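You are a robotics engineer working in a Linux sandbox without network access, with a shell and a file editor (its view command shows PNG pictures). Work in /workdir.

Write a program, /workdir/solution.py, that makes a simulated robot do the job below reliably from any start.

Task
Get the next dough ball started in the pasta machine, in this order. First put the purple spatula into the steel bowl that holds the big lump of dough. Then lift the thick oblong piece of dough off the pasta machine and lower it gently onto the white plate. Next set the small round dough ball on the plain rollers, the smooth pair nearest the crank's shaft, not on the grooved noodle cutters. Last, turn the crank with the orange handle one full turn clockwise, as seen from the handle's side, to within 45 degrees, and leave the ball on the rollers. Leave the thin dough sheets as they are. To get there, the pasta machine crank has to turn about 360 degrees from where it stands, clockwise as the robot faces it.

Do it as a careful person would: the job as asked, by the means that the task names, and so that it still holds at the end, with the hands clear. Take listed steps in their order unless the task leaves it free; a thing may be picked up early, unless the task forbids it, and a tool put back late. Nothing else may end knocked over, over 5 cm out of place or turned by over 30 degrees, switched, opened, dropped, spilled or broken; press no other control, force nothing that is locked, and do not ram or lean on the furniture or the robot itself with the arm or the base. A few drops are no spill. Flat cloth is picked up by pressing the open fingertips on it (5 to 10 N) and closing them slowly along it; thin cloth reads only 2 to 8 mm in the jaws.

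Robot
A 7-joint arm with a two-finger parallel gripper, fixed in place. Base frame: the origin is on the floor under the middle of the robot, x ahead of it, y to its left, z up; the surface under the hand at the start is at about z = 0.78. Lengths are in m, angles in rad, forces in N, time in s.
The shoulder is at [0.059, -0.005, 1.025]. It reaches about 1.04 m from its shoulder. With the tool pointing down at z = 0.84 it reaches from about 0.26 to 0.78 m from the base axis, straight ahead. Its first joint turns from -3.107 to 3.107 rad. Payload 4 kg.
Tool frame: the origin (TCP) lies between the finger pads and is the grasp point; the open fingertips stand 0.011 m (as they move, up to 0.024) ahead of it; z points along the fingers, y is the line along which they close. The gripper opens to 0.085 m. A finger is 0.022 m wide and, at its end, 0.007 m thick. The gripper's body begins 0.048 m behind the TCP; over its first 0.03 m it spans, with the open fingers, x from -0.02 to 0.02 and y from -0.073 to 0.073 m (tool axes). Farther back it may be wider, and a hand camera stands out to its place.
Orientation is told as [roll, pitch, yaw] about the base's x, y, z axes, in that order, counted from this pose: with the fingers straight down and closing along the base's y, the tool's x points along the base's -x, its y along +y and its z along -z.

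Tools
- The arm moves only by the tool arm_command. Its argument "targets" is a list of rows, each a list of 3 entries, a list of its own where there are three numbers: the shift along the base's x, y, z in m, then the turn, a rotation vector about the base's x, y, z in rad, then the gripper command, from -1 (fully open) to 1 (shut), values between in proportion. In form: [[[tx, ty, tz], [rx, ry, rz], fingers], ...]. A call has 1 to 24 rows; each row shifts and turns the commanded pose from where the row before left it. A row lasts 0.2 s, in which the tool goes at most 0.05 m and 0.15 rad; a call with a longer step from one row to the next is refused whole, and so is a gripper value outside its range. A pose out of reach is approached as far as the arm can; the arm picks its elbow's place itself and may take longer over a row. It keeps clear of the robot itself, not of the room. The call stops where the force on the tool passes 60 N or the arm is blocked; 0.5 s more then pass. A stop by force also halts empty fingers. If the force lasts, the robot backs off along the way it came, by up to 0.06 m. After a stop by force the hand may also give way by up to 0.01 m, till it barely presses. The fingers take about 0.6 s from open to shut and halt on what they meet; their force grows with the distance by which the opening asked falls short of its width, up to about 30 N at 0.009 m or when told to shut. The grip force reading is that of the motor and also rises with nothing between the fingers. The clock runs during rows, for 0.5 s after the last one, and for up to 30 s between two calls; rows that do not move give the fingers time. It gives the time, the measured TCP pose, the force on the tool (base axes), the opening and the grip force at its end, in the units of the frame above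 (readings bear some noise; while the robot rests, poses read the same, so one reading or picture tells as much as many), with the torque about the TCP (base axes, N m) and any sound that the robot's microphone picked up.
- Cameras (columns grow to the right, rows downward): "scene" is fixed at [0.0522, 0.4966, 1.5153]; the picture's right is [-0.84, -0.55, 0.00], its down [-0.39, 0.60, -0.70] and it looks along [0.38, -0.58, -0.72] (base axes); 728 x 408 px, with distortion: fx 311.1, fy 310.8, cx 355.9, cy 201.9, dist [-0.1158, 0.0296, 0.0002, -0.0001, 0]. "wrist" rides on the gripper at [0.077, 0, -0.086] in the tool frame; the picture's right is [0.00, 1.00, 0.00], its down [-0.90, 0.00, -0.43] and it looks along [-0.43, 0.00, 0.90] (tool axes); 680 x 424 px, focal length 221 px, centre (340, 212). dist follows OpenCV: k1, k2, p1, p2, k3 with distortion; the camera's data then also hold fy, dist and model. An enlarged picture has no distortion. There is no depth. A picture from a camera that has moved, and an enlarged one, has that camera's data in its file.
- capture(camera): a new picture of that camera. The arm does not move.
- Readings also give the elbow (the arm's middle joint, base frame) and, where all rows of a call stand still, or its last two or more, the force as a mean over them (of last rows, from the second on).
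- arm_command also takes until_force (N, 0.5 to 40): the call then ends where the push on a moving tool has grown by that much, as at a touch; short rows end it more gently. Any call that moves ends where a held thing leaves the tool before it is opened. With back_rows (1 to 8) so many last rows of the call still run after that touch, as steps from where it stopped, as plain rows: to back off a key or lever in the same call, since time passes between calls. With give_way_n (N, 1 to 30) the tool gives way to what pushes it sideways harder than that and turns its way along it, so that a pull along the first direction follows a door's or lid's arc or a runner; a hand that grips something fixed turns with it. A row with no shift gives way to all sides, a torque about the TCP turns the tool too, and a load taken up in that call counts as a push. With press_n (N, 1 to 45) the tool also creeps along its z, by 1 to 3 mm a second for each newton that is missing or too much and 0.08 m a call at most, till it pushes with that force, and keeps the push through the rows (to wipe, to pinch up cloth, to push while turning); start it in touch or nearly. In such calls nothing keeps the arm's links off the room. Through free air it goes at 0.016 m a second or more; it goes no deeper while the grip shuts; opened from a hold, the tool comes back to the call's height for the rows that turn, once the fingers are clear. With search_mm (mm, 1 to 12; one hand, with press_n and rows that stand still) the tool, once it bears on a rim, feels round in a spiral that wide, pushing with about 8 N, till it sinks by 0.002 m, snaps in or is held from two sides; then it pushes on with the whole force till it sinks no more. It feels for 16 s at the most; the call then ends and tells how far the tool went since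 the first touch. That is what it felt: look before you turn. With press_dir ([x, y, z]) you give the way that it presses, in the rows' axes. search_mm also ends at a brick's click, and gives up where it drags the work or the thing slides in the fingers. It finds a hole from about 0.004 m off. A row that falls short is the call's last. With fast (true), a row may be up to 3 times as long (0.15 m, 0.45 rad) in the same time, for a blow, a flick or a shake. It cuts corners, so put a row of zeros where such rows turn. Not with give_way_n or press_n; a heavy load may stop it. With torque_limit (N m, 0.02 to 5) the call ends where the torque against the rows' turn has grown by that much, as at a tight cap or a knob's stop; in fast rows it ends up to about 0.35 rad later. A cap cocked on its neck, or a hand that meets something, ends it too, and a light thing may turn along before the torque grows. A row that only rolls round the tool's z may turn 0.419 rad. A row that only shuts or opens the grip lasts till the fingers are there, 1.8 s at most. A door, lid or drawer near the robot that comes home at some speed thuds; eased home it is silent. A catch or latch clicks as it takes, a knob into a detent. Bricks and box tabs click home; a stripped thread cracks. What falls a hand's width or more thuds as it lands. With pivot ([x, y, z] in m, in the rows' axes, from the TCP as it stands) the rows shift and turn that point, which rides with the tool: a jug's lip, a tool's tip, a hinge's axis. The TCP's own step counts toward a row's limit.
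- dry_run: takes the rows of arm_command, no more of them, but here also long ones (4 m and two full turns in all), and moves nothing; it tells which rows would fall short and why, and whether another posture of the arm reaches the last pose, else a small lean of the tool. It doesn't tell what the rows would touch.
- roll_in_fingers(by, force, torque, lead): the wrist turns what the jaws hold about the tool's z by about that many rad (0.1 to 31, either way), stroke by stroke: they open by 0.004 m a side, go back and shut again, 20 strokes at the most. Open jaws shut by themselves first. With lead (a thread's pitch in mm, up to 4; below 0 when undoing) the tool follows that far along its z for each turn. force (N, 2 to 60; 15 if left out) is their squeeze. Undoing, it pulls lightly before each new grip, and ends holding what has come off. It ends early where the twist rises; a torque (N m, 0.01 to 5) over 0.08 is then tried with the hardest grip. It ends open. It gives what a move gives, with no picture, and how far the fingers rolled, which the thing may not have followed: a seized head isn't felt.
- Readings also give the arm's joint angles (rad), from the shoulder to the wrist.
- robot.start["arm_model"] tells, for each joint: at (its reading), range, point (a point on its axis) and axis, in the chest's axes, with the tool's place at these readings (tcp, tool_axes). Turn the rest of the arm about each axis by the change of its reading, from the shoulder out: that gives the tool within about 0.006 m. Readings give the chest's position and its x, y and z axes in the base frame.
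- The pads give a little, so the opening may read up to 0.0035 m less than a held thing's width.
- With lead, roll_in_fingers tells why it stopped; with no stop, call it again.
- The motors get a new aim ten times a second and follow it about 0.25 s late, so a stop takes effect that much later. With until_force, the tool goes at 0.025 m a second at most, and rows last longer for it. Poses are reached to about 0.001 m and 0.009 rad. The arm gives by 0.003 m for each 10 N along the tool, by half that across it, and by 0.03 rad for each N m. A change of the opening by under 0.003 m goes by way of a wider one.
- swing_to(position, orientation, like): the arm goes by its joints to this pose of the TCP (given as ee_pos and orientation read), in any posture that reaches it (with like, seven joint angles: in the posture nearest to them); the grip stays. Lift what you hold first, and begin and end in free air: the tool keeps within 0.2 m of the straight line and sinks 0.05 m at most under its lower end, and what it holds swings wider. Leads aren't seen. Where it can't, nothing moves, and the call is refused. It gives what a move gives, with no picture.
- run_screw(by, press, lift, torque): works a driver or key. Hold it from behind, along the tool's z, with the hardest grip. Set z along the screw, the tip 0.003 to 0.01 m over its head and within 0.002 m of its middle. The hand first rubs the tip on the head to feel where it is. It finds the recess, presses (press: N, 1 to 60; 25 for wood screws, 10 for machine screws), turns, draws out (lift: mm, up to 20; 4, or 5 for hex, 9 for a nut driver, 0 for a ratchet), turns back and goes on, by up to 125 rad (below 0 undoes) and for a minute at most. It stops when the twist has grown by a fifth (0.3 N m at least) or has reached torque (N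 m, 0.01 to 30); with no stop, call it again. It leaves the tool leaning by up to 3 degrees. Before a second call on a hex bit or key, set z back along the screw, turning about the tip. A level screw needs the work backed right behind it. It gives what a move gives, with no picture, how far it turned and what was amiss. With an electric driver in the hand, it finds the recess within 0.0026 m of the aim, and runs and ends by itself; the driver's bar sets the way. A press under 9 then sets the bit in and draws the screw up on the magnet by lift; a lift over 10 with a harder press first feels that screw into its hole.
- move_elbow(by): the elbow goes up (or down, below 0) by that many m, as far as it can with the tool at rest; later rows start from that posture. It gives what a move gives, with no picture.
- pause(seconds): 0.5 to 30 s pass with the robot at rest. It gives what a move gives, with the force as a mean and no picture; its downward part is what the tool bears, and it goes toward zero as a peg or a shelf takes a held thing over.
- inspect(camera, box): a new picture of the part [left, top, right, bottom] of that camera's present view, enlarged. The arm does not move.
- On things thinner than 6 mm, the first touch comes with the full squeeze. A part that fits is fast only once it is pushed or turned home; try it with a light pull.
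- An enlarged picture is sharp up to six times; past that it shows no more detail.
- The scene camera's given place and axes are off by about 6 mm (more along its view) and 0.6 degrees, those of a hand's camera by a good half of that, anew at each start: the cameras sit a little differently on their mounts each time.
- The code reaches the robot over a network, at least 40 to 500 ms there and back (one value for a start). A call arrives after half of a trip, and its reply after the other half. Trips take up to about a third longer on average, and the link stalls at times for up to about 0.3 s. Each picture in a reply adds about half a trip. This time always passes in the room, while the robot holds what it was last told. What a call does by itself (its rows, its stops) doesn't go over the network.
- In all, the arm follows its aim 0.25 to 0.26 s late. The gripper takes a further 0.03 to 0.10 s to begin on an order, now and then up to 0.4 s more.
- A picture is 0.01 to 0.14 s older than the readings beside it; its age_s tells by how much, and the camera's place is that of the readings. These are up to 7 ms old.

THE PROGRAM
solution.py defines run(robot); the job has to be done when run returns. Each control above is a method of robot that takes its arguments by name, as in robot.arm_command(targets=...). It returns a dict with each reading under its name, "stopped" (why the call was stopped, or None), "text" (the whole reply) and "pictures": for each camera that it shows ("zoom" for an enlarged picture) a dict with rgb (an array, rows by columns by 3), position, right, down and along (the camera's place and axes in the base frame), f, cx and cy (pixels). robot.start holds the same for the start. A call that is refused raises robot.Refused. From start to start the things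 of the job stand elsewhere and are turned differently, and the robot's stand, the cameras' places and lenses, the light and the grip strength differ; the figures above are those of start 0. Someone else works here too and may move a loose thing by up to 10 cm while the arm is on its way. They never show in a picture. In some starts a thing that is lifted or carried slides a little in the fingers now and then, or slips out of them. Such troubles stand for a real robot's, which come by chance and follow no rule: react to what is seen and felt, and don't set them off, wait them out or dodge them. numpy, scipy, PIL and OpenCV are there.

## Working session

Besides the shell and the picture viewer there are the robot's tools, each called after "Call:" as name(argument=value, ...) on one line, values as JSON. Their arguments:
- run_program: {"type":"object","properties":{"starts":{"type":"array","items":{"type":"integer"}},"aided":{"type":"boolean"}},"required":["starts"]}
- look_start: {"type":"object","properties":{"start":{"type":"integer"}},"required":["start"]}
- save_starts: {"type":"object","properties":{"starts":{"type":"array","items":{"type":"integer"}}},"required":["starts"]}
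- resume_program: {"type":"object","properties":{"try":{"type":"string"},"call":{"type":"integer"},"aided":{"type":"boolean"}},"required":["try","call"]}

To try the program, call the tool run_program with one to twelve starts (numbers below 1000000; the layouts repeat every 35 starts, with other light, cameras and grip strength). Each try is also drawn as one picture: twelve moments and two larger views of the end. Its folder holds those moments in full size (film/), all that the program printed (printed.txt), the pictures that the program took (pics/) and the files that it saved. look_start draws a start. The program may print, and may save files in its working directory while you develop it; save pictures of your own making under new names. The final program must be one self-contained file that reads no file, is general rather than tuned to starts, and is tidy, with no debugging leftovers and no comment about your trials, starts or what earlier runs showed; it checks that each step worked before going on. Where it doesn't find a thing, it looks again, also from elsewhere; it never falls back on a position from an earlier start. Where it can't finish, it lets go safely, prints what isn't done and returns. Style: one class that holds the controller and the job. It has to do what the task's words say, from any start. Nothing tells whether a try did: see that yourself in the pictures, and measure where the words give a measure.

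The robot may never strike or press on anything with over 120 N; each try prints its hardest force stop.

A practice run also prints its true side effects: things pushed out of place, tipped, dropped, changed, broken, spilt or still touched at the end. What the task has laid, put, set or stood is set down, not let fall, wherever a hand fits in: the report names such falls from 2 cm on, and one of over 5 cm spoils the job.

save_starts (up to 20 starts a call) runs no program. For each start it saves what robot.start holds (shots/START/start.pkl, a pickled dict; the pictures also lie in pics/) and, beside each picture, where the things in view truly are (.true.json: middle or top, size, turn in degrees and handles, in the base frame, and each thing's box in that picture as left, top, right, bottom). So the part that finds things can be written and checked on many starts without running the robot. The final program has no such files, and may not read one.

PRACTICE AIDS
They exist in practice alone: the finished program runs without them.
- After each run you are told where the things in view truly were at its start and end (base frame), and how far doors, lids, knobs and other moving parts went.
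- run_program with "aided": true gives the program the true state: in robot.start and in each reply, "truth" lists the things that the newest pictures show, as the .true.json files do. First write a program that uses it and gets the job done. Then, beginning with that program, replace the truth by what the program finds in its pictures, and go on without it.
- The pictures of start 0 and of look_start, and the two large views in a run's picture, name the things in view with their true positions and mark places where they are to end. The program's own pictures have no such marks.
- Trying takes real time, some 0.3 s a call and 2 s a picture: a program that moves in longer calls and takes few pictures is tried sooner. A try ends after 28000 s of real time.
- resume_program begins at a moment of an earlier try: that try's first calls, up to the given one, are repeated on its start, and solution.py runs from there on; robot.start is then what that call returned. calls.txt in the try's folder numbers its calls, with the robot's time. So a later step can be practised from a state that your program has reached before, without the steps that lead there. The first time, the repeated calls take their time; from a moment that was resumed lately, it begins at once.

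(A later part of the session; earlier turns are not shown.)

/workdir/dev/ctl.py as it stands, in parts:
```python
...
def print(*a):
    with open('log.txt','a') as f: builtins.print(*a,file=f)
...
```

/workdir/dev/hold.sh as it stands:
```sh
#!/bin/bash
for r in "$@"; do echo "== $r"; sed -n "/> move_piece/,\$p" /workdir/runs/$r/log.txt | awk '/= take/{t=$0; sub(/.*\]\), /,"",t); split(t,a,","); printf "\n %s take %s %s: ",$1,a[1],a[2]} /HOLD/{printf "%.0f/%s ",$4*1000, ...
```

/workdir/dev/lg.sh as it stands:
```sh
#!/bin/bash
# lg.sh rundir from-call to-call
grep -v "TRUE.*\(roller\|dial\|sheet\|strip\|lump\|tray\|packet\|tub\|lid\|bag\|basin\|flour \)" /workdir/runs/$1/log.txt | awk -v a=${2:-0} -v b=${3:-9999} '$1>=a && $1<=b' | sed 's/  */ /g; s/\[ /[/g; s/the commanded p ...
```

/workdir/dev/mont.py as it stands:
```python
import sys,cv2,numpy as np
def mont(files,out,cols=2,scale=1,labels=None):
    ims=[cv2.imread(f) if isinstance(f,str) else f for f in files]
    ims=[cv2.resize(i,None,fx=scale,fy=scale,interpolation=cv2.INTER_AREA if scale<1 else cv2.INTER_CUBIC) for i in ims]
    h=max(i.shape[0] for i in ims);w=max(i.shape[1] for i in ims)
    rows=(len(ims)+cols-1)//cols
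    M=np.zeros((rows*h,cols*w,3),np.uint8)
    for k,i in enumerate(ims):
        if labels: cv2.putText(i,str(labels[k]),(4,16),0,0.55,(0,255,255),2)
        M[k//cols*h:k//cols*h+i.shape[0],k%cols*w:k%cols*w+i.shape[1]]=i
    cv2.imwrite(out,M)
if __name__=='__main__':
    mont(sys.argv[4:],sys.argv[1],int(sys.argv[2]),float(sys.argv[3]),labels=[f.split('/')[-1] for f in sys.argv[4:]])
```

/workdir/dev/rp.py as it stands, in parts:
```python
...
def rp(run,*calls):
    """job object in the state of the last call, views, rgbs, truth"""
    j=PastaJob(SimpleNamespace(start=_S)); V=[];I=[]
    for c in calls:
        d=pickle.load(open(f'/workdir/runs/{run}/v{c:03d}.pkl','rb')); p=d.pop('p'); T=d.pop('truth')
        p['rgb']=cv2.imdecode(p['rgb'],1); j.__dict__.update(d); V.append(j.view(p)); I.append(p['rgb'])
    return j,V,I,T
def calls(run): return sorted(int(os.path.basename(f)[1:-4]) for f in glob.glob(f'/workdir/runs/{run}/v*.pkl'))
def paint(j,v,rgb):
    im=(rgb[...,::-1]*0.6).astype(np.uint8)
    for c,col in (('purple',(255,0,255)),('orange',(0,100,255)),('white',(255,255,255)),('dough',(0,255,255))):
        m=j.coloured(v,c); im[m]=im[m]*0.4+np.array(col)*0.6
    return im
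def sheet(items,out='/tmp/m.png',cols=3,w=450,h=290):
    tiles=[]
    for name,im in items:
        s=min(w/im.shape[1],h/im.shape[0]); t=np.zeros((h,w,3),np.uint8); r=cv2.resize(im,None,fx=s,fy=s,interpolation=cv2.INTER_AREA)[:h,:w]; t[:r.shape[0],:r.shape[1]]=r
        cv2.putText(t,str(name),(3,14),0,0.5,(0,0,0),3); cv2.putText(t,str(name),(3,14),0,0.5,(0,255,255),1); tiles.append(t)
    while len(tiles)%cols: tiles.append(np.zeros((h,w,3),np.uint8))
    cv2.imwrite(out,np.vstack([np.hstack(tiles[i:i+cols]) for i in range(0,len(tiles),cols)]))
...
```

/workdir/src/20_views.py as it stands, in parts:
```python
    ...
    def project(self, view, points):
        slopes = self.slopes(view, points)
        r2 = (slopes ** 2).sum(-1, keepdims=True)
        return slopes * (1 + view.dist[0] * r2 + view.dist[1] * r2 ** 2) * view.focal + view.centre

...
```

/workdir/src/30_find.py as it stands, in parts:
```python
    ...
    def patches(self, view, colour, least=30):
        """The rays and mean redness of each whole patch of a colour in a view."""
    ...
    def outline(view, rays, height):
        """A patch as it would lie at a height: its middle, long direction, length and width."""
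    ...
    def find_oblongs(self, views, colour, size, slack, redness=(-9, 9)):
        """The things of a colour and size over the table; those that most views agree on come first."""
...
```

Call:
run_program(starts=[0,7,3,11,4,14], aided=true)

```text
start 0: the program ran to its end; ended at 250 s after 155 calls; force stops 0; side effects: none; picture: runs/020_start0/film.png
truly, at the start (base frame, m): purple spatula middle [0.599, -0.142, 0.784], turned 69.0 degrees; floury dough bowl middle [0.646, 0.18, 0.827], turned 153.0 degrees; flattened dough piece middle [0.532, -0.397, 0.901]; side plate middle [0.329, 0.061, 0.79], turned -25.0 degrees; dough ball middle [0.864, 0.057, 0.795]; pasta machine rollers top [0.566, -0.384, 0.893], turned -93.0 degrees; pasta machine crank middle [0.503, -0.345, 0.871], turned to -0.0 degrees (shut 0.0, open 360.0)
truly, at the end (base frame, m): purple spatula middle [0.589, -0.138, 0.784], turned 70.0 degrees; floury dough bowl middle [0.646, 0.18, 0.827], turned 153.0 degrees; flattened dough piece middle [0.333, 0.062, 0.801]; side plate middle [0.329, 0.061, 0.79], turned -25.0 degrees; dough ball middle [0.864, 0.057, 0.795]; pasta machine rollers top [0.566, -0.384, 0.893], turned -93.0 degrees; pasta machine crank middle [0.503, -0.345, 0.871], turned to -0.3 degrees (shut 0.0, open 360.0); plain roller middle [0.566, -0.398, 0.88], turned to -0.3 degrees (shut 0.0, open 360.0); dough sheet middle [0.676, -0.135, 0.782]; dough sheet middle [0.74, -0.136, 0.782]; right wide noodle roller middle [0.562, -0.467, 0.887], turned to 0.0 degrees (shut 0.0, open 360.0); left fine noodle roller middle [0.561, -0.485, 0.887], turned to 0.0 degrees (shut 0.0, open 360.0); right fine noodle roller middle [0.56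, -0.502, 0.887], turned to 0.0 degrees (shut 0.0, open 360.0); dough lump middle [0.657, 0.166, 0.827]; dough sheet middle [0.804, -0.126, 0.782]
truly, parts that move: pasta machine crank turns from 0 (shut) to 360 (open) degrees: -0 at the start, -0.3 to -0 on the way, -0.3 at the end; plain roller turns from 0 (shut) to 360 (open) degrees: -0 at the start, -0.3 to -0 on the way, -0.3 at the end; left wide noodle roller turns from 0 (shut) to 360 (open) degrees: 0 at the start, 0 to 0 on the way, 0 at the end; right wide noodle roller turns from 0 (shut) to 360 (open) degrees: 0 at the start, 0 to 0 on the way, 0 at the end; thickness dial turns from 0 (shut) to 270 (open) degrees: 45 at the start, 45 to 45 on the way, 45 at the end; left fine noodle roller turns from 0 (shut) to 360 (open) degrees: 0 at the start, 0 to 0 on the way, 0 at the end; right fine noodle roller turns from 0 (shut) to 360 (open) degrees: 0 at the start, 0 to 0 on the way, 0 at the end
Starting over: the fingers are empty.
Starting over: the fingers are empty.
Starting over: the fingers are empty.
The job is done.

start 7: the program ran to its end; ended at 232 s after 160 calls; force stops 0; side effects: none; picture: runs/020_start7/film.png
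truly, at the start (base frame, m): purple spatula middle [0.532, -0.083, 0.784], turned 61.0 degrees; floury dough bowl middle [0.608, 0.208, 0.827], turned -90.0 degrees; flattened dough piece middle [0.532, -0.397, 0.901]; side plate middle [0.299, 0.035, 0.79], turned -69.0 degrees; dough ball middle [0.864, 0.057, 0.795]; pasta machine rollers top [0.566, -0.384, 0.893], turned -93.0 degrees; pasta machine crank middle [0.503, -0.345, 0.871], turned to -0.0 degrees (shut 0.0, open 360.0); plain roller middle [0.566, -0.398, 0.88], turned to -0.0 degrees (shut 0.0, open 360.0)
truly, at the end (base frame, m): purple spatula middle [0.532, -0.083, 0.784], turned 61.0 degrees; floury dough bowl middle [0.608, 0.208, 0.827], turned -90.0 degrees; flattened dough piece middle [0.31, 0.018, 0.793]; side plate middle [0.299, 0.035, 0.79], turned -69.0 degrees; dough ball middle [0.864, 0.057, 0.795]; pasta machine rollers top [0.566, -0.384, 0.893], turned -93.0 degrees; pasta machine crank middle [0.503, -0.345, 0.871], turned to -0.3 degrees (shut 0.0, open 360.0); dough sheet middle [0.676, -0.135, 0.782]; plain roller middle [0.566, -0.398, 0.88], turned to -0.3 degrees (shut 0.0, open 360.0); dough sheet middle [0.74, -0.136, 0.782]; right wide noodle roller middle [0.562, -0.467, 0.887], turned to 0.0 degrees (shut 0.0, open 360.0); left fine noodle roller middle [0.561, -0.485, 0.887], turned to 0.0 degrees (shut 0.0, open 360.0); dough sheet middle [0.804, -0.126, 0.782]; dough lump middle [0.616, 0.224, 0.827]; right fine noodle roller middle [0.56, -0.502, 0.887], turned to 0.0 degrees (shut 0.0, open 360.0)
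truly, parts that move: pasta machine crank turns from 0 (shut) to 360 (open) degrees: -0 at the start, -0.3 to -0 on the way, -0.3 at the end; plain roller turns from 0 (shut) to 360 (open) degrees: -0 at the start, -0.3 to -0 on the way, -0.3 at the end; thickness dial turns from 0 (shut) to 270 (open) degrees: 45 at the start, 45 to 45 on the way, 45 at the end; left wide noodle roller turns from 0 (shut) to 360 (open) degrees: 0 at the start, 0 to 0 on the way, 0 at the end; right wide noodle roller turns from 0 (shut) to 360 (open) degrees: 0 at the start, 0 to 0 on the way, 0 at the end; left fine noodle roller turns from 0 (shut) to 360 (open) degrees: 0 at the start, 0 to 0 on the way, 0 at the end; right fine noodle roller turns from 0 (shut) to 360 (open) degrees: 0 at the start, 0 to 0 on the way, 0 at the end
Starting over: the fingers are empty.
Starting over: the fingers are empty.
Starting over: the fingers are empty.
The job is done.

start 3: the program ran to its end; ended at 400 s after 279 calls; force stops 0; side effects: none; picture: runs/020_start3/film.png
truly, at the start (base frame, m): purple spatula middle [0.536, -0.233, 0.784], turned -83.0 degrees; floury dough bowl middle [0.629, 0.109, 0.827], turned 107.0 degrees; flattened dough piece middle [0.532, -0.447, 0.901]; side plate middle [0.289, 0.089, 0.79], turned -179.0 degrees; dough ball middle [0.864, 0.007, 0.795]; pasta machine rollers top [0.566, -0.434, 0.893], turned -93.0 degrees; pasta machine crank middle [0.503, -0.395, 0.871], turned to -0.0 degrees (shut 0.0, open 360.0); plain roller middle [0.566, -0.448, 0.88], turned to -0.0 degrees (shut 0.0, open 360.0); dough sheet middle [0.676, -0.185, 0.782]; left wide noodle roller middle [0.563, -0.5, 0.887], turned to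 0.0 degrees (shut 0.0, open 360.0); thickness dial middle [0.668, -0.436, 0.88], turned to 45.0 degrees (shut 0.0, open 270.0); right wide noodle roller middle [0.562, -0.517, 0.887], turned to 0.0 degrees (shut 0.0, open 360.0); dough lump middle [0.627, 0.092, 0.827]; left fine noodle roller middle [0.561, -0.535, 0.887], turned to 0.0 degrees (shut 0.0, open 360.0)
truly, at the end (base frame, m): purple spatula middle [0.536, -0.233, 0.784], turned -83.0 degrees; floury dough bowl middle [0.629, 0.109, 0.827], turned 107.0 degrees; flattened dough piece middle [0.505, -0.416, 0.909]; side plate middle [0.289, 0.089, 0.79], turned -179.0 degrees; dough ball middle [0.864, 0.007, 0.795]; pasta machine rollers top [0.566, -0.434, 0.893], turned -93.0 degrees; pasta machine crank middle [0.503, -0.395, 0.871], turned to -0.3 degrees (shut 0.0, open 360.0); dough lump middle [0.627, 0.092, 0.827]; dough sheet middle [0.676, -0.185, 0.782]; dough sheet middle [0.74, -0.186, 0.782]; plain roller middle [0.566, -0.448, 0.88], turned to -0.3 degrees (shut 0.0, open 360.0); dough sheet middle [0.804, -0.176, 0.782]
truly, parts that move: pasta machine crank turns from 0 (shut) to 360 (open) degrees: -0 at the start, -0.3 to -0 on the way, -0.3 at the end; plain roller turns from 0 (shut) to 360 (open) degrees: -0 at the start, -0.3 to -0 on the way, -0.3 at the end; left wide noodle roller turns from 0 (shut) to 360 (open) degrees: 0 at the start, 0 to 0 on the way, 0 at the end; thickness dial turns from 0 (shut) to 270 (open) degrees: 45 at the start, 45 to 45 on the way, 45 at the end; right wide noodle roller turns from 0 (shut) to 360 (open) degrees: 0 at the start, 0 to 0 on the way, 0 at the end; left fine noodle roller turns from 0 (shut) to 360 (open) degrees: 0 at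 the start, 0 to 0 on the way, 0 at the end; right fine noodle roller turns from 0 (shut) to 360 (open) degrees: 0 at the start, 0 to 0 on the way, 0 at the end
Starting over: the fingers are empty.
Starting over: the fingers are empty.
Starting over: the oblong piece is not made out.
Starting over: the oblong piece is not made out.
Starting over: the oblong piece is not made out.
Starting over: the oblong piece is not made out.
Starting over: the oblong piece is not made out.
Starting over: the oblong piece is not made out.
Starting over: the oblong piece is not made out.
Not done: lay the oblong piece on the plate; set the ball on the plain rollers; turn the crank; leave the ball on the rollers.

start 11: the program ran to its end; ended at 276 s after 161 calls; force stops 0; side effects: none; picture: runs/020_start11/film.png
truly, at the start (base frame, m): purple spatula middle [0.522, -0.196, 0.784], turned -151.0 degrees; floury dough bowl middle [0.625, 0.08, 0.827], turned 84.0 degrees; flattened dough piece middle [0.532, -0.447, 0.901]; side plate middle [0.33, -0.06, 0.79], turned -90.0 degrees; dough ball middle [0.864, 0.007, 0.795]; pasta machine rollers top [0.566, -0.434, 0.893], turned -93.0 degrees; pasta machine crank middle [0.503, -0.395, 0.871], turned to -0.0 degrees (shut 0.0, open 360.0); dough lump middle [0.616, 0.065, 0.827]; dough sheet middle [0.676, -0.185, 0.782]
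truly, at the end (base frame, m): purple spatula middle [0.522, -0.196, 0.784], turned -151.0 degrees; floury dough bowl middle [0.625, 0.08, 0.827], turned 84.0 degrees; flattened dough piece middle [0.333, -0.057, 0.795]; side plate middle [0.33, -0.06, 0.79], turned -90.0 degrees; dough ball middle [0.864, 0.007, 0.795]; pasta machine rollers top [0.566, -0.434, 0.893], turned -93.0 degrees; pasta machine crank middle [0.503, -0.395, 0.871], turned to -0.3 degrees (shut 0.0, open 360.0); dough lump middle [0.616, 0.065, 0.827]; dough sheet middle [0.676, -0.185, 0.782]; dough sheet middle [0.74, -0.185, 0.782]; plain roller middle [0.566, -0.448, 0.88], turned to -0.3 degrees (shut 0.0, open 360.0); thickness dial middle [0.668, -0.436, 0.88], turned to 45.0 degrees (shut 0.0, open 270.0); dough sheet middle [0.804, -0.176, 0.782]
truly, parts that move: pasta machine crank turns from 0 (shut) to 360 (open) degrees: -0 at the start, -0.3 to -0 on the way, -0.3 at the end; plain roller turns from 0 (shut) to 360 (open) degrees: -0 at the start, -0.3 to -0 on the way, -0.3 at the end; thickness dial turns from 0 (shut) to 270 (open) degrees: 45 at the start, 45 to 45 on the way, 45 at the end; right wide noodle roller turns from 0 (shut) to 360 (open) degrees: 0 at the start, 0 to 0 on the way, 0 at the end; left fine noodle roller turns from 0 (shut) to 360 (open) degrees: 0 at the start, 0 to 0 on the way, 0 at the end; right fine noodle roller turns from 0 (shut) to 360 (open) degrees: 0 at the start, 0 to 0 on the way, 0 at the end; left wide noodle roller turns from 0 (shut) to 360 (open) degrees: 0 at the start, 0 to 0 on the way, 0 at the end
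Starting over: the fingers are empty.
Starting over: the fingers are empty.
Starting over: the fingers are empty.
The job is done.

start 4: the program ran to its end; ended at 479 s after 318 calls; force stops 0; side effects: none; picture: runs/020_start4/film.png
truly, at the start (base frame, m): purple spatula middle [0.603, -0.146, 0.784], turned -113.0 degrees; floury dough bowl middle [0.758, 0.166, 0.827], turned -176.0 degrees; flattened dough piece middle [0.582, -0.447, 0.901]; side plate middle [0.337, -0.077, 0.79], turned -6.0 degrees; dough ball middle [0.914, 0.007, 0.795]; pasta machine rollers top [0.616, -0.434, 0.893], turned -93.0 degrees; pasta machine crank middle [0.553, -0.395, 0.871], turned to -0.0 degrees (shut 0.0, open 360.0)
truly, at the end (base frame, m): purple spatula middle [0.603, -0.146, 0.784], turned -113.0 degrees; floury dough bowl middle [0.758, 0.166, 0.827], turned -176.0 degrees; flattened dough piece middle [0.6, -0.332, 0.785]; side plate middle [0.337, -0.077, 0.79], turned -6.0 degrees; dough ball middle [0.914, 0.007, 0.795]; pasta machine rollers top [0.616, -0.434, 0.893], turned -93.0 degrees; pasta machine crank middle [0.553, -0.395, 0.871], turned to -0.7 degrees (shut 0.0, open 360.0); dough lump middle [0.774, 0.16, 0.827]; dough sheet middle [0.726, -0.185, 0.782]; dough sheet middle [0.79, -0.186, 0.782]
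truly, parts that move: pasta machine crank turns from 0 (shut) to 360 (open) degrees: -0 at the start, -0.7 to -0 on the way, -0.7 at the end; plain roller turns from 0 (shut) to 360 (open) degrees: -0 at the start, -0.7 to -0 on the way, -0.7 at the end; thickness dial turns from 0 (shut) to 270 (open) degrees: 45 at the start, 45 to 45 on the way, 45 at the end; right wide noodle roller turns from 0 (shut) to 360 (open) degrees: 0 at the start, 0 to 0 on the way, 0 at the end; right fine noodle roller turns from 0 (shut) to 360 (open) degrees: 0 at the start, 0 to 0 on the way, 0 at the end; left wide noodle roller turns from 0 (shut) to 360 (open) degrees: 0 at the start, 0 to 0 on the way, 0 at the end; left fine noodle roller turns from 0 (shut) to 360 (open) degrees: 0 at the start, 0 to 0 on the way, 0 at the end
Starting over: the fingers are empty.
Starting over: the fingers are empty.
Starting over: the fingers are empty.
Starting over: the fingers are empty.
Starting over: the fingers are empty.
Starting over: the fingers are empty.
Starting over: the oblong piece is not made out.
Starting over: the oblong piece is not made out.
Starting over: the oblong piece is not made out.
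Not done: lay the oblong piece on the plate; set the ball on the plain rollers; turn the crank; leave the ball on the rollers.

start 14: the program ran to its end; ended at 397 s after 265 calls; force stops 0; side effects: none; picture: runs/020_start14/film.png
truly, at the start (base frame, m): purple spatula middle [0.577, -0.206, 0.784], turned 83.0 degrees; floury dough bowl middle [0.622, 0.118, 0.827], turned -5.0 degrees; flattened dough piece middle [0.532, -0.447, 0.901]; side plate middle [0.325, 0.086, 0.79], turned 41.0 degrees; dough ball middle [0.864, 0.007, 0.795]; pasta machine rollers top [0.566, -0.434, 0.893], turned -93.0 degrees; pasta machine crank middle [0.503, -0.395, 0.871], turned to -0.0 degrees (shut 0.0, open 360.0); dough lump middle [0.607, 0.127, 0.827]
truly, at the end (base frame, m): purple spatula middle [0.58, -0.203, 0.784], turned 87.0 degrees; floury dough bowl middle [0.622, 0.118, 0.827], turned -5.0 degrees; flattened dough piece middle [0.323, 0.09, 0.798]; side plate middle [0.325, 0.086, 0.79], turned 41.0 degrees; dough ball middle [0.864, 0.007, 0.795]; pasta machine rollers top [0.566, -0.434, 0.893], turned -93.0 degrees; pasta machine crank middle [0.503, -0.395, 0.871], turned to -0.3 degrees (shut 0.0, open 360.0); plain roller middle [0.566, -0.448, 0.88], turned to -0.3 degrees (shut 0.0, open 360.0); dough sheet middle [0.676, -0.185, 0.782]; thickness dial middle [0.668, -0.436, 0.88], turned to 45.0 degrees (shut 0.0, open 270.0); dough sheet middle [0.74, -0.186, 0.782]; right wide noodle roller middle [0.562, -0.517, 0.887], turned to 0.0 degrees (shut 0.0, open 360.0); dough lump middle [0.607, 0.127, 0.827]; left fine noodle roller middle [0.561, -0.535, 0.887], turned to 0.0 degrees (shut 0.0, open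 360.0); right fine noodle roller middle [0.56, -0.552, 0.887], turned to 0.0 degrees (shut 0.0, open 360.0); dough sheet middle [0.804, -0.176, 0.782]
truly, parts that move: pasta machine crank turns from 0 (shut) to 360 (open) degrees: -0 at the start, -0.3 to -0 on the way, -0.3 at the end; plain roller turns from 0 (shut) to 360 (open) degrees: -0 at the start, -0.3 to -0 on the way, -0.3 at the end; thickness dial turns from 0 (shut) to 270 (open) degrees: 45 at the start, 45 to 45 on the way, 45 at the end; right wide noodle roller turns from 0 (shut) to 360 (open) degrees: 0 at the start, 0 to 0 on the way, 0 at the end; left wide noodle roller turns from 0 (shut) to 360 (open) degrees: 0 at the start, 0 to 0 on the way, 0 at the end; left fine noodle roller turns from 0 (shut) to 360 (open) degrees: 0 at the start, 0 to 0 on the way, 0 at the end; right fine noodle roller turns from 0 (shut) to 360 (open) degrees: 0 at the start, 0 to 0 on the way, 0 at the end
Starting over: the crank's handle does not fit the pasta machine.
Starting over: the fingers are empty.
Starting over: the fingers are empty.
Starting over: the fingers are empty.
Starting over: the fingers are empty.
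Starting over: the fingers are empty.
The job is done.
```

```bash
cd /workdir; W=170 dev/hold.sh 020_start{0,7,3,11,4,14} | grep -v "piece_on_guide None" | sed 's/<(3, 3)>//' ; dev/lg.sh 020_start14 0 30 | grep -v TRUE
```

```text
== 020_start0

     28 piece_on_guide -0.0380  (z.905) 5/5.6 
 37 take 0.0054  5.6: 5/5.6 (z.912) 5/4.6 (z.95) 5/5.4 (z.95) 5/4.5 (z.95) INJ (z.904) 3/0.0 REL 
     63 locate_piece ([ 0.5526 -0.3643 0.91 ] [-0.9984 -0.0558 0. ])  
     63 roomiest ([ 0.5526 -0.3643 0.9308] ) [-1.51 0. ] (z.903) 4/2.7 
 70 take 0.0044  2.7: 4/1.9 (z.931) 4/1.4 (z.929) 4/1.7 (z.929) INJ (z.796) 3/0.0 REL 
     95 locate_piece ([ 0.5444 -0.3027 0.7901] [-0.8738 0.4862 0. ])  
     95 roomiest ([ 0.5484 -0.2957 0.8093] ) [1.06 0.4 ] (z.792) (z.793) 4/3.6 
 103 take 0.0044  3.6: 3/1.1 (z.807) 3/0.0 (z.923) (z.793) REL 
     131 locate_piece ([ 0.574 -0.2214 0.7901] [ 0.0223 -0.9998 0. ])  
     131 roomiest ([ 0.574 -0.2214 0.8109] ) [1.59 0. ] (z.797) 7/9.4 
 140 take 0.0068  9.4: 6/7.5 (z.834) 
     141 roomiest ([0.3286 0.061 0.8114] ) [0.24 0. ] 6/7.2 (z.954) 6/6.0 (z.955) 6/6.4 (z.836) 6/6.6 6/6.1 (z.835) 6/6.2 (z.802) (z.801) REL 

== 020_start7

     28 piece_on_guide -0.0380  (z.902) 6/8.1 
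 36 take 0.0061  8.1: 6/8.3 (z.91) 5/5.8 (z.95) 5/6.0 (z.948) 5/5.6 (z.947) INJ (z.792) 4/0.0 REL 
     62 locate_piece ([ 0.5734 -0.3082 0.7872] [-0.9847 -0.1742 -0. ])  
     62 roomiest ([ 0.572 -0.3002 0.8064] ) [1.75 0.4 ] (z.788) 4/6.5 (z.79) 
 71 take 0.0035  6.5: 3/5.9 (z.812) 3/5.5 (z.927) 3/5.1 (z.921) 3/5.5 (z.92) INJ (z.788) 4/0.0 REL 
     102 locate_piece ([ 0.5557 -0.2679 0.7872] [-0.58 -0.8146 0. ])  
     102 roomiest ([ 0.5557 -0.2679 0.808 ] ) [0.95 0. ] (z.787) (z.786) 6/8.3 
 111 take 0.0061  8.3: 5/6.0 (z.818) 5/4.1 (z.939) 5/4.7 (z.937) 5/4.3 (z.936) INJ (z.908) 3/0.1 REL 
     137 locate_piece ([ 0.5518 -0.3518 0.913 ] [-0.9986 0.0522 -0. ])  
     137 roomiest ([ 0.5518 -0.3518 0.9339] ) [-1.62 0. ] (z.906) 3/3.9 
 145 take 0.0034  3.9: 3/3.8 (z.942) 2/3.3 (z.934) 2/3.0 (z.934) 
     148 roomiest ([0.3001 0.0348 0.8083] ) [0.16 0.1 ] 2/3.4 (z.934) 2/3.1 (z.813) 2/2.6 2/2.5 (z.792) (z.793) REL 

== 020_start3

     28 piece_on_guide -0.0385  (z.902) 6/10.5 
 37 take 0.0056  10.5: 6/12.1 (z.909) 5/7.8 (z.949) 5/7.7 (z.947) 4/7.5 (z.946) INJ (z.906) 4/0.0 REL 
     63 locate_piece ([ 0.5527 -0.4004 0.9046] [-0.999 0.0443 -0. ])  
     63 roomiest ([ 0.5527 -0.4004 0.9254] ) [-1.62 0. ] (z.904) 2/0.1 
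     70 ! pinch_loose_piece Mishap('the fingers are empty') (z.904) (z.934) REL (z.909) 
     99 ! locate_piece Mishap('the oblong piece is not made out') 
     99 ! pinch_loose_piece Mishap('the oblong piece is not made out') REL 
     128 ! locate_piece Mishap('the oblong piece is not made out') 
     128 ! pinch_loose_piece Mishap('the oblong piece is not made out') REL 
     157 ! locate_piece Mishap('the oblong piece is not made out') 
     157 ! pinch_loose_piece Mishap('the oblong piece is not made out') REL 
     186 ! locate_piece Mishap('the oblong piece is not made out') 
     186 ! pinch_loose_piece Mishap('the oblong piece is not made out') REL 
     215 ! locate_piece Mishap('the oblong piece is not made out') 
     215 ! pinch_loose_piece Mishap('the oblong piece is not made out') REL 
     244 ! locate_piece Mishap('the oblong piece is not made out') 
     244 ! pinch_loose_piece Mishap('the oblong piece is not made out') REL 
     273 ! locate_piece Mishap('the oblong piece is not made out') 
     273 ! pinch_loose_piece Mishap('the oblong piece is not made out') REL 

== 020_start11

     28 piece_on_guide -0.0375  (z.905) 5/8.0 
 37 take 0.0052  8.0: 5/7.6 (z.912) 5/6.9 (z.951) 5/6.2 (z.95) 5/6.8 (z.949) INJ (z.788) 4/0.1 REL 
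     63 locate_piece ([ 0.5639 -0.3432 0.7895] [-1. -0.0008 0. ])  
     63 roomiest ([ 0.5639 -0.339 0.8099] ) [1.57 0.2 ] (z.785) 3/3.9 
 70 take 0.0031  3.9: 3/2.0 (z.813) 2/1.6 (z.932) 2/0.9 (z.932) 2/1.1 (z.931) INJ (z.785) 3/0.1 REL 
     99 locate_piece ([ 0.5702 -0.2646 0.7895] [ 0.4024 -0.9155 0. ])  
     99 roomiest ([ 0.5702 -0.2646 0.8103] ) [0.41 0. ] 3/6.0 
 107 take 0.0028  6.0: 2/4.1 (z.819) 
     108 roomiest ([ 0.3298 -0.0593 0.8107] ) [-0.2 0. ] 2/4.1 (z.937) 2/4.0 2/3.7 (z.936) INJ (z.788) 3/0.0 REL 
     138 locate_piece ([ 0.5467 -0.3101 0.7895] [-0.9951 0.0985 -0. ])  
     138 roomiest ([ 0.5467 -0.3101 0.8103] ) [0.69 0. ] 5/7.6 
 145 take 0.0049  7.6: 5/7.2 (z.823) 5/6.9 (z.944) 5/6.8 (z.942) 4/7.2 (z.943) 
     149 roomiest ([ 0.33 -0.0592 0.8107] ) [-0.2 0. ] 4/7.0 (z.943) 4/6.6 (z.824) 4/6.3 (z.828) 4/6.1 (z.796) REL 

== 020_start4

     28 piece_on_guide -0.0380  (z.905) 5/8.6 
 37 take 0.0048  8.6: 4/7.8 (z.913) 4/7.4 (z.952) 4/7.3 (z.952) 4/7.4 (z.953) INJ (z.904) 3/0.1 REL 
     63 locate_piece ([ 0.6016 -0.4214 0.9102] [-0.9995 0.0314 -0. ])  
     63 roomiest ([ 0.5977 -0.4213 0.9291] ) [-0.03 0.2 ] (z.906) (z.905) 4/8.3 
 72 take 0.0037  8.3: 3/7.4 (z.939) 3/6.9 (z.946) 3/6.8 (z.946) 3/7.0 (z.946) INJ (z.786) 4/0.0 REL 
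     105 locate_piece ([ 0.6073 -0.3307 0.7892] [-0.993 0.1177 0. ])  
     105 roomiest ([ 0.6077 -0.3269 0.8081] ) [1.45 0.2 ] (z.785) 4/1.4 
 114 take 0.0035  1.4: 3/0.0 (z.785) 
     115 ! pinch_loose_piece Mishap('the fingers are empty') REL 
     138 locate_piece ([ 0.6099 -0.3241 0.7892] [-0.9978 0.0664 -0. ])  
     138 roomiest ([ 0.6102 -0.3203 0.8081] ) [1.5 0.2] (z.785) 3/0.1 
     148 ! pinch_loose_piece Mishap('the fingers are empty') (z.785) REL 
     175 locate_piece ([ 0.6084 -0.3265 0.7892] [-0.9946 0.1037 0. ])  
     175 roomiest ([ 0.6088 -0.3227 0.8081] ) [1.47 0.2 ] 2/1.6 
 184 take 0.0016  1.6: 3/0.0 (z.785) 
     185 ! pinch_loose_piece Mishap('the fingers are empty') REL 
     215 locate_piece ([ 0.6064 -0.3261 0.7892] [-0.9956 0.0939 -0. ])  
     215 roomiest ([ 0.6068 -0.3223 0.8081] ) [1.48 0.2 ] 4/0.2 (z.785) 
     224 ! pinch_loose_piece Mishap('the fingers are empty') (z.785) REL 
     254 ! locate_piece Mishap('the oblong piece is not made out') 
     254 ! pinch_loose_piece Mishap('the oblong piece is not made out') REL 
     283 ! locate_piece Mishap('the oblong piece is not made out') 
     283 ! pinch_loose_piece Mishap('the oblong piece is not made out') REL 
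     312 ! locate_piece Mishap('the oblong piece is not made out') 
     312 ! pinch_loose_piece Mishap('the oblong piece is not made out') REL 

== 020_start14

     53 piece_on_guide -0.0380  (z.903) 5/8.3 
 62 take 0.0048  8.3: 5/7.9 (z.911) 4/7.3 (z.949) 4/6.9 (z.948) 4/6.9 (z.946) INJ (z.793) 3/0.1 REL 
     88 locate_piece ([ 0.5693 -0.3576 0.7892] [-0.9982 -0.0607 0. ])  
     88 roomiest ([ 0.5688 -0.3501 0.8069] ) [1.63 0.4 ] (z.789) (z.79) 3/6.7 
 96 take 0.0031  6.7: 3/5.1 (z.81) 3/5.3 (z.926) 2/4.6 (z.917) 2/4.7 (z.915) INJ (z.792) 4/0.1 REL 
     127 locate_piece ([ 0.5503 -0.3151 0.7892] [-0.3897 -0.9209 -0. ])  
     127 roomiest ([ 0.5517 -0.3116 0.8081] ) [1.17 0.2 ] (z.794) (z.798) 4/24.1 
 135 take 0.0035  24.1: LEFT 4/0.1 (z.799) 
     136 ! pinch_loose_piece Mishap('the fingers are empty') (z.796) (z.792) REL 
     162 locate_piece ([ 0.5313 -0.2598 0.7892] [-0.9762 0.217 0. ])  
     162 roomiest ([ 0.5313 -0.2598 0.8085] ) [-1.79 0. ] (z.789) (z.789) 4/0.0 
     170 ! pinch_loose_piece Mishap('the fingers are empty') (z.788) REL 
     195 locate_piece ([ 0.512 -0.2562 0.7892] [-0.9734 0.2291 -0. ])  
     195 roomiest ([ 0.512 -0.2562 0.8085] ) [-2.59 0. ] (z.787) 3/7.8 
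 205 take 0.0032  7.8: 3/6.7 (z.821) 
     206 roomiest ([0.324 0.0858 0.8105] ) [0.33 0. ] 2/6.1 (z.94) 2/5.8 2/5.9 (z.938) INJ (z.796) 5/0.0 REL 
     236 locate_piece ([ 0.5545 -0.2902 0.7892] [-0.7099 -0.7043 -0. ])  
     236 roomiest ([ 0.5545 -0.2902 0.8085] ) [0.78 0. ] (z.795) 2/31.3 
 245 take 0.0022  31.3: 2/21.2 (z.832) 2/21.2 (z.957) 2/20.7 (z.956) 2/20.5 2/20.7 (z.956) 2/21.2 2/20.4 2/21.2 
     253 roomiest ([0.3241 0.0858 0.8105] ) [0.33 0. ] 2/21.0 (z.958) 2/20.7 (z.837) 2/20.7 2/20.8 (z.8) (z.798) REL 

 0 0.0 > survey
 10 19.3 = calibrate None (([3.0578, -0.6641, 0.1145, 1.7577, -0.5108, -1.4929]), 0.7869, -0.09)
 10 19.3 = find_spatula ([0.5761 -0.2052 0.7875] [0.122 0.9925 -0.0085]) 
 10 19.3 = find_plate [0.3254 0.0846 0.8059] 0.9
 10 19.3 = find_bowl [0.623 0.1122 0.8799] 0.73
 10 19.3 = find_ball [0.8581 0.0093 0.8029] 0.76
 10 19.3 = find_handle [0.343 -0.3289 0.8535] [-0.9997 0.0246 0. ] 0.015 
 10 19.3 > locate_machine
 14 27.4 = find_handle [0.3435 -0.3297 0.8505] [-0.9992 0.0391 0. ] 0.017 
 18 32.3 = fit_machine ([0.5662 -0.4493 0.8873] -0.0522) [0.36 0.45 0.44]
 22 35.8 = fit_machine ([0.5662 -0.4481 0.8873] -0.0524) [0.37 0.46 0.41]
 22 35.8 ! locate_machine Mishap("the crank's handle does not fit the pasta machine")
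 22 35.8 ! survey Mishap("the crank's handle does not fit the pasta machine")
 22 35.8 > recover
 24 39.1 = release None (([0.4966, -0.496 , 1.0565]), 0.0851, 0.1, [-0.827, 0.885, 0.136, 0.449, -0.122, 1.717, 0.833])
 25 40.1 > survey
```

```bash
cd /workdir; dev/lg.sh 020_start3 80 100 | grep -v HOLD; dev/lg.sh 020_start4 235 255; cat > /tmp/t.py <<'E'
import sys; sys.path.insert(0,'/workdir/dev')
from rp import *
it=[]
for run,cs in (('020_start3',(63,86,88,97,99)),('020_start4',(215,252,254))):
    cs=[min(calls(run),key=lambda k:abs(k-c)) for c in cs]
    j,V,I,T=rp(run,*cs)
    for c,v,i in zip(cs,V,I): it.append((c,i[...,::-1]))
sheet(it,cols=4,w=340,h=240)
E
python /tmp/t.py
```

```text
 81 128.1 = piece_on_guide None 
 81 128.1 > pinch_loose_piece
 85 132.3 = find_piece None 
 85 132.3 > search
 95 146.3 = find_piece [0.7483 -0.4834 0.8894] [-0.6553 0.7553 0. ] 0.030 
 95 146.3 = search [0.7483 -0.4834 0.8894] [-0.6553 0.7553 0. ] 0.030 
 99 152.2 = find_piece [0.7497 -0.4839 0.8842] [-0.4334 0.9012 0. ] 0.031 
 99 152.2 ! locate_piece Mishap('the oblong piece is not made out')
 99 152.2 ! pinch_loose_piece Mishap('the oblong piece is not made out')
 99 152.2 ! move_piece Mishap('the oblong piece is not made out')
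 99 152.2 > recover
236 364.1 = piece_on_guide None 
236 364.1 > pinch_loose_piece
240 368.4 = find_piece None 
240 368.4 > search
250 384.2 = find_piece [0.6686 -0.3995 0.8733] [-1. 0.0056 0. ] 0.044 
250 384.2 = search [0.6686 -0.3995 0.8733] [-1. 0.0056 0. ] 0.044 
254 389.7 = find_piece None 
254 389.7 ! locate_piece Mishap('the oblong piece is not made out')
254 389.7 ! pinch_loose_piece Mishap('the oblong piece is not made out')
254 389.7 ! move_piece Mishap('the oblong piece is not made out')
254 389.7 > recover
```

View /tmp/m.png

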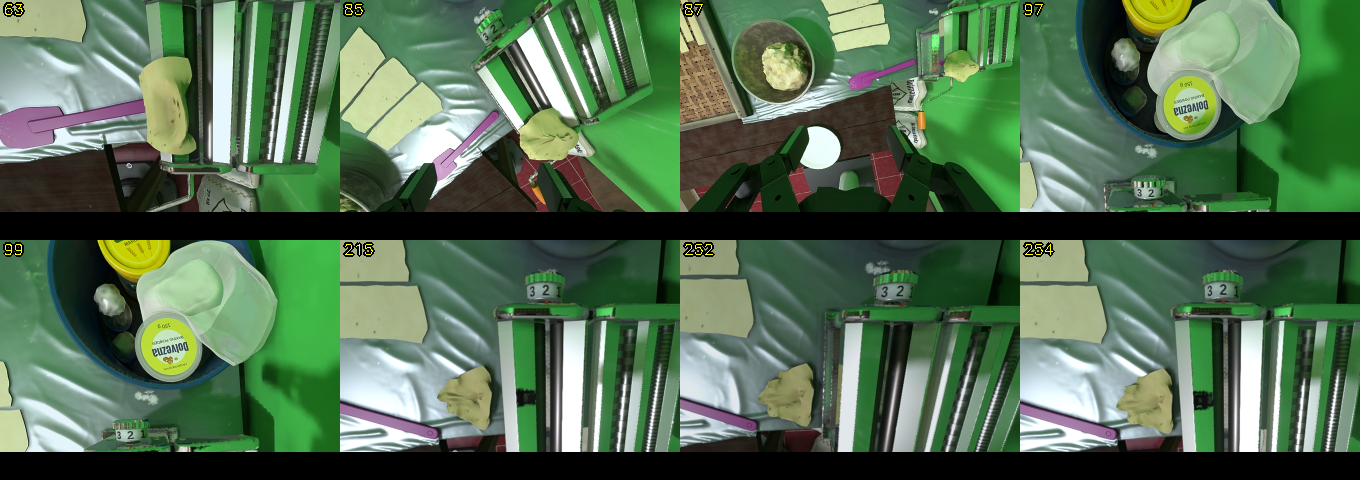

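```bash
cd /workdir; cat > /tmp/t.py <<'E'
import sys; sys.path.insert(0,'/workdir/dev')
from rp import *
it=[]
for run,cs in (('020_start3',(83,85)),('020_start4',(238,240)),('020_start4',(252,254)),('020_start3',(97,99))):
    j,V,I,T=rp(run,*cs); print(run,cs,T['flattened dough piece']['centre'])
    for f in j.find_oblongs(V,'dough',(0.076,0.045),0.13): print('  ',f.middle,round(f.misfit,3))
    for c,v,i in zip(cs,V,I):
        it.append((c,paint(j,v,i)))
        for rays,red in j.patches(v,'dough',150):
            s=j.outline(v,rays,T['flattened dough piece']['centre'][2])
            if s: 
                px=j.project(v,v.pos+rays).round().astype(int)
                print('     ',c,s.middle,round(s.length,3),round(s.width,3),'red %.2f warm %.2f'%(red,np.median(v.warmth[px[:,1],px[:,0]])))
sheet(it,cols=4,w=340,h=240)
E
python /tmp/t.py
```

```text
020_start3 (83, 85) [0.505, -0.417, 0.909]
   [ 0.507  -0.4156  0.9052] 0.064
   [ 0.6509 -0.4021  0.882 ] 0.11
   [ 0.695  -0.4461  0.7981] 0.113
   [ 0.5733 -0.4503  0.9815] 0.119
   [ 0.6399 -0.4651  0.942 ] 0.12
      83 [ 0.5055 -0.415   0.909 ] 0.091 0.089 red -0.07 warm 0.43
      83 [ 0.4825 -0.4815  0.909 ] 0.029 0.012 red -0.02 warm 0.23
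      83 [ 0.4515 -0.5093  0.909 ] 0.039 0.013 red -0.08 warm 0.23
      83 [ 0.2868 -0.5225  0.909 ] 0.173 0.001 red -0.25 warm 0.28
      85 [ 0.5251 -0.4699  0.909 ] 0.055 0.007 red -0.14 warm 0.25
      85 [ 0.5054 -0.414   0.909 ] 0.095 0.086 red -0.07 warm 0.47
020_start4 (238, 240) [0.601, -0.333, 0.785]
   [ 0.6013 -0.328   0.788 ] 0.085
   [ 0.5276 -0.4899  0.8875] 0.107
      238 [ 0.5993 -0.3263  0.785 ] 0.094 0.085 red 0.02 warm 0.44
      238 [ 0.4019 -0.4827  0.785 ] 0.054 0.012 red -0.06 warm 0.23
      240 [ 0.5377 -0.5685  0.785 ] 0.151 0.024 red -0.14 warm 0.27
      240 [ 0.5997 -0.4186  0.785 ] 0.07 0.009 red -0.02 warm 0.32
      240 [ 0.5973 -0.3269  0.785 ] 0.121 0.086 red 0.02 warm 0.45
020_start4 (252, 254) [0.601, -0.333, 0.785]
   [ 0.6012 -0.3262  0.7858] 0.059
   [ 0.6349 -0.3761  0.9514] 0.079
      252 [ 0.7511 -0.4776  0.785 ] 0.021 0.004 red -0.18 warm 0.35
      252 [ 0.5989 -0.3258  0.785 ] 0.095 0.085 red 0.03 warm 0.47
      252 [ 0.5979 -0.3993  0.785 ] 0.093 0.006 red -0.00 warm 0.39
      254 [ 0.5994 -0.3256  0.785 ] 0.094 0.084 red 0.03 warm 0.46
020_start3 (97, 99) [0.505, -0.417, 0.909]
   [ 0.7497 -0.4839  0.8842] 0.031
   [ 0.7497 -0.4865  0.8751] 0.046
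   [ 0.7451 -0.4853  0.8868] 0.049
   [ 0.7451 -0.4827  0.896 ] 0.052
   [ 0.8176 -0.436   0.8445] 0.085
      97 [ 0.7931 -0.4288  0.909 ] 0.021 0.006 red -0.15 warm 0.26
      97 [ 0.745  -0.4767  0.909 ] 0.053 0.052 red -0.17 warm 0.50
      97 [ 0.7412 -0.4777  0.909 ] 0.032 0.035 red -0.14 warm 0.50
      99 [ 0.7882 -0.4436  0.909 ] 0.022 0.007 red -0.15 warm 0.24
      99 [ 0.7435 -0.4836  0.909 ] 0.053 0.053 red -0.13 warm 0.51
      99 [ 0.7404 -0.4844  0.909 ] 0.033 0.033 red -0.08 warm 0.52
```

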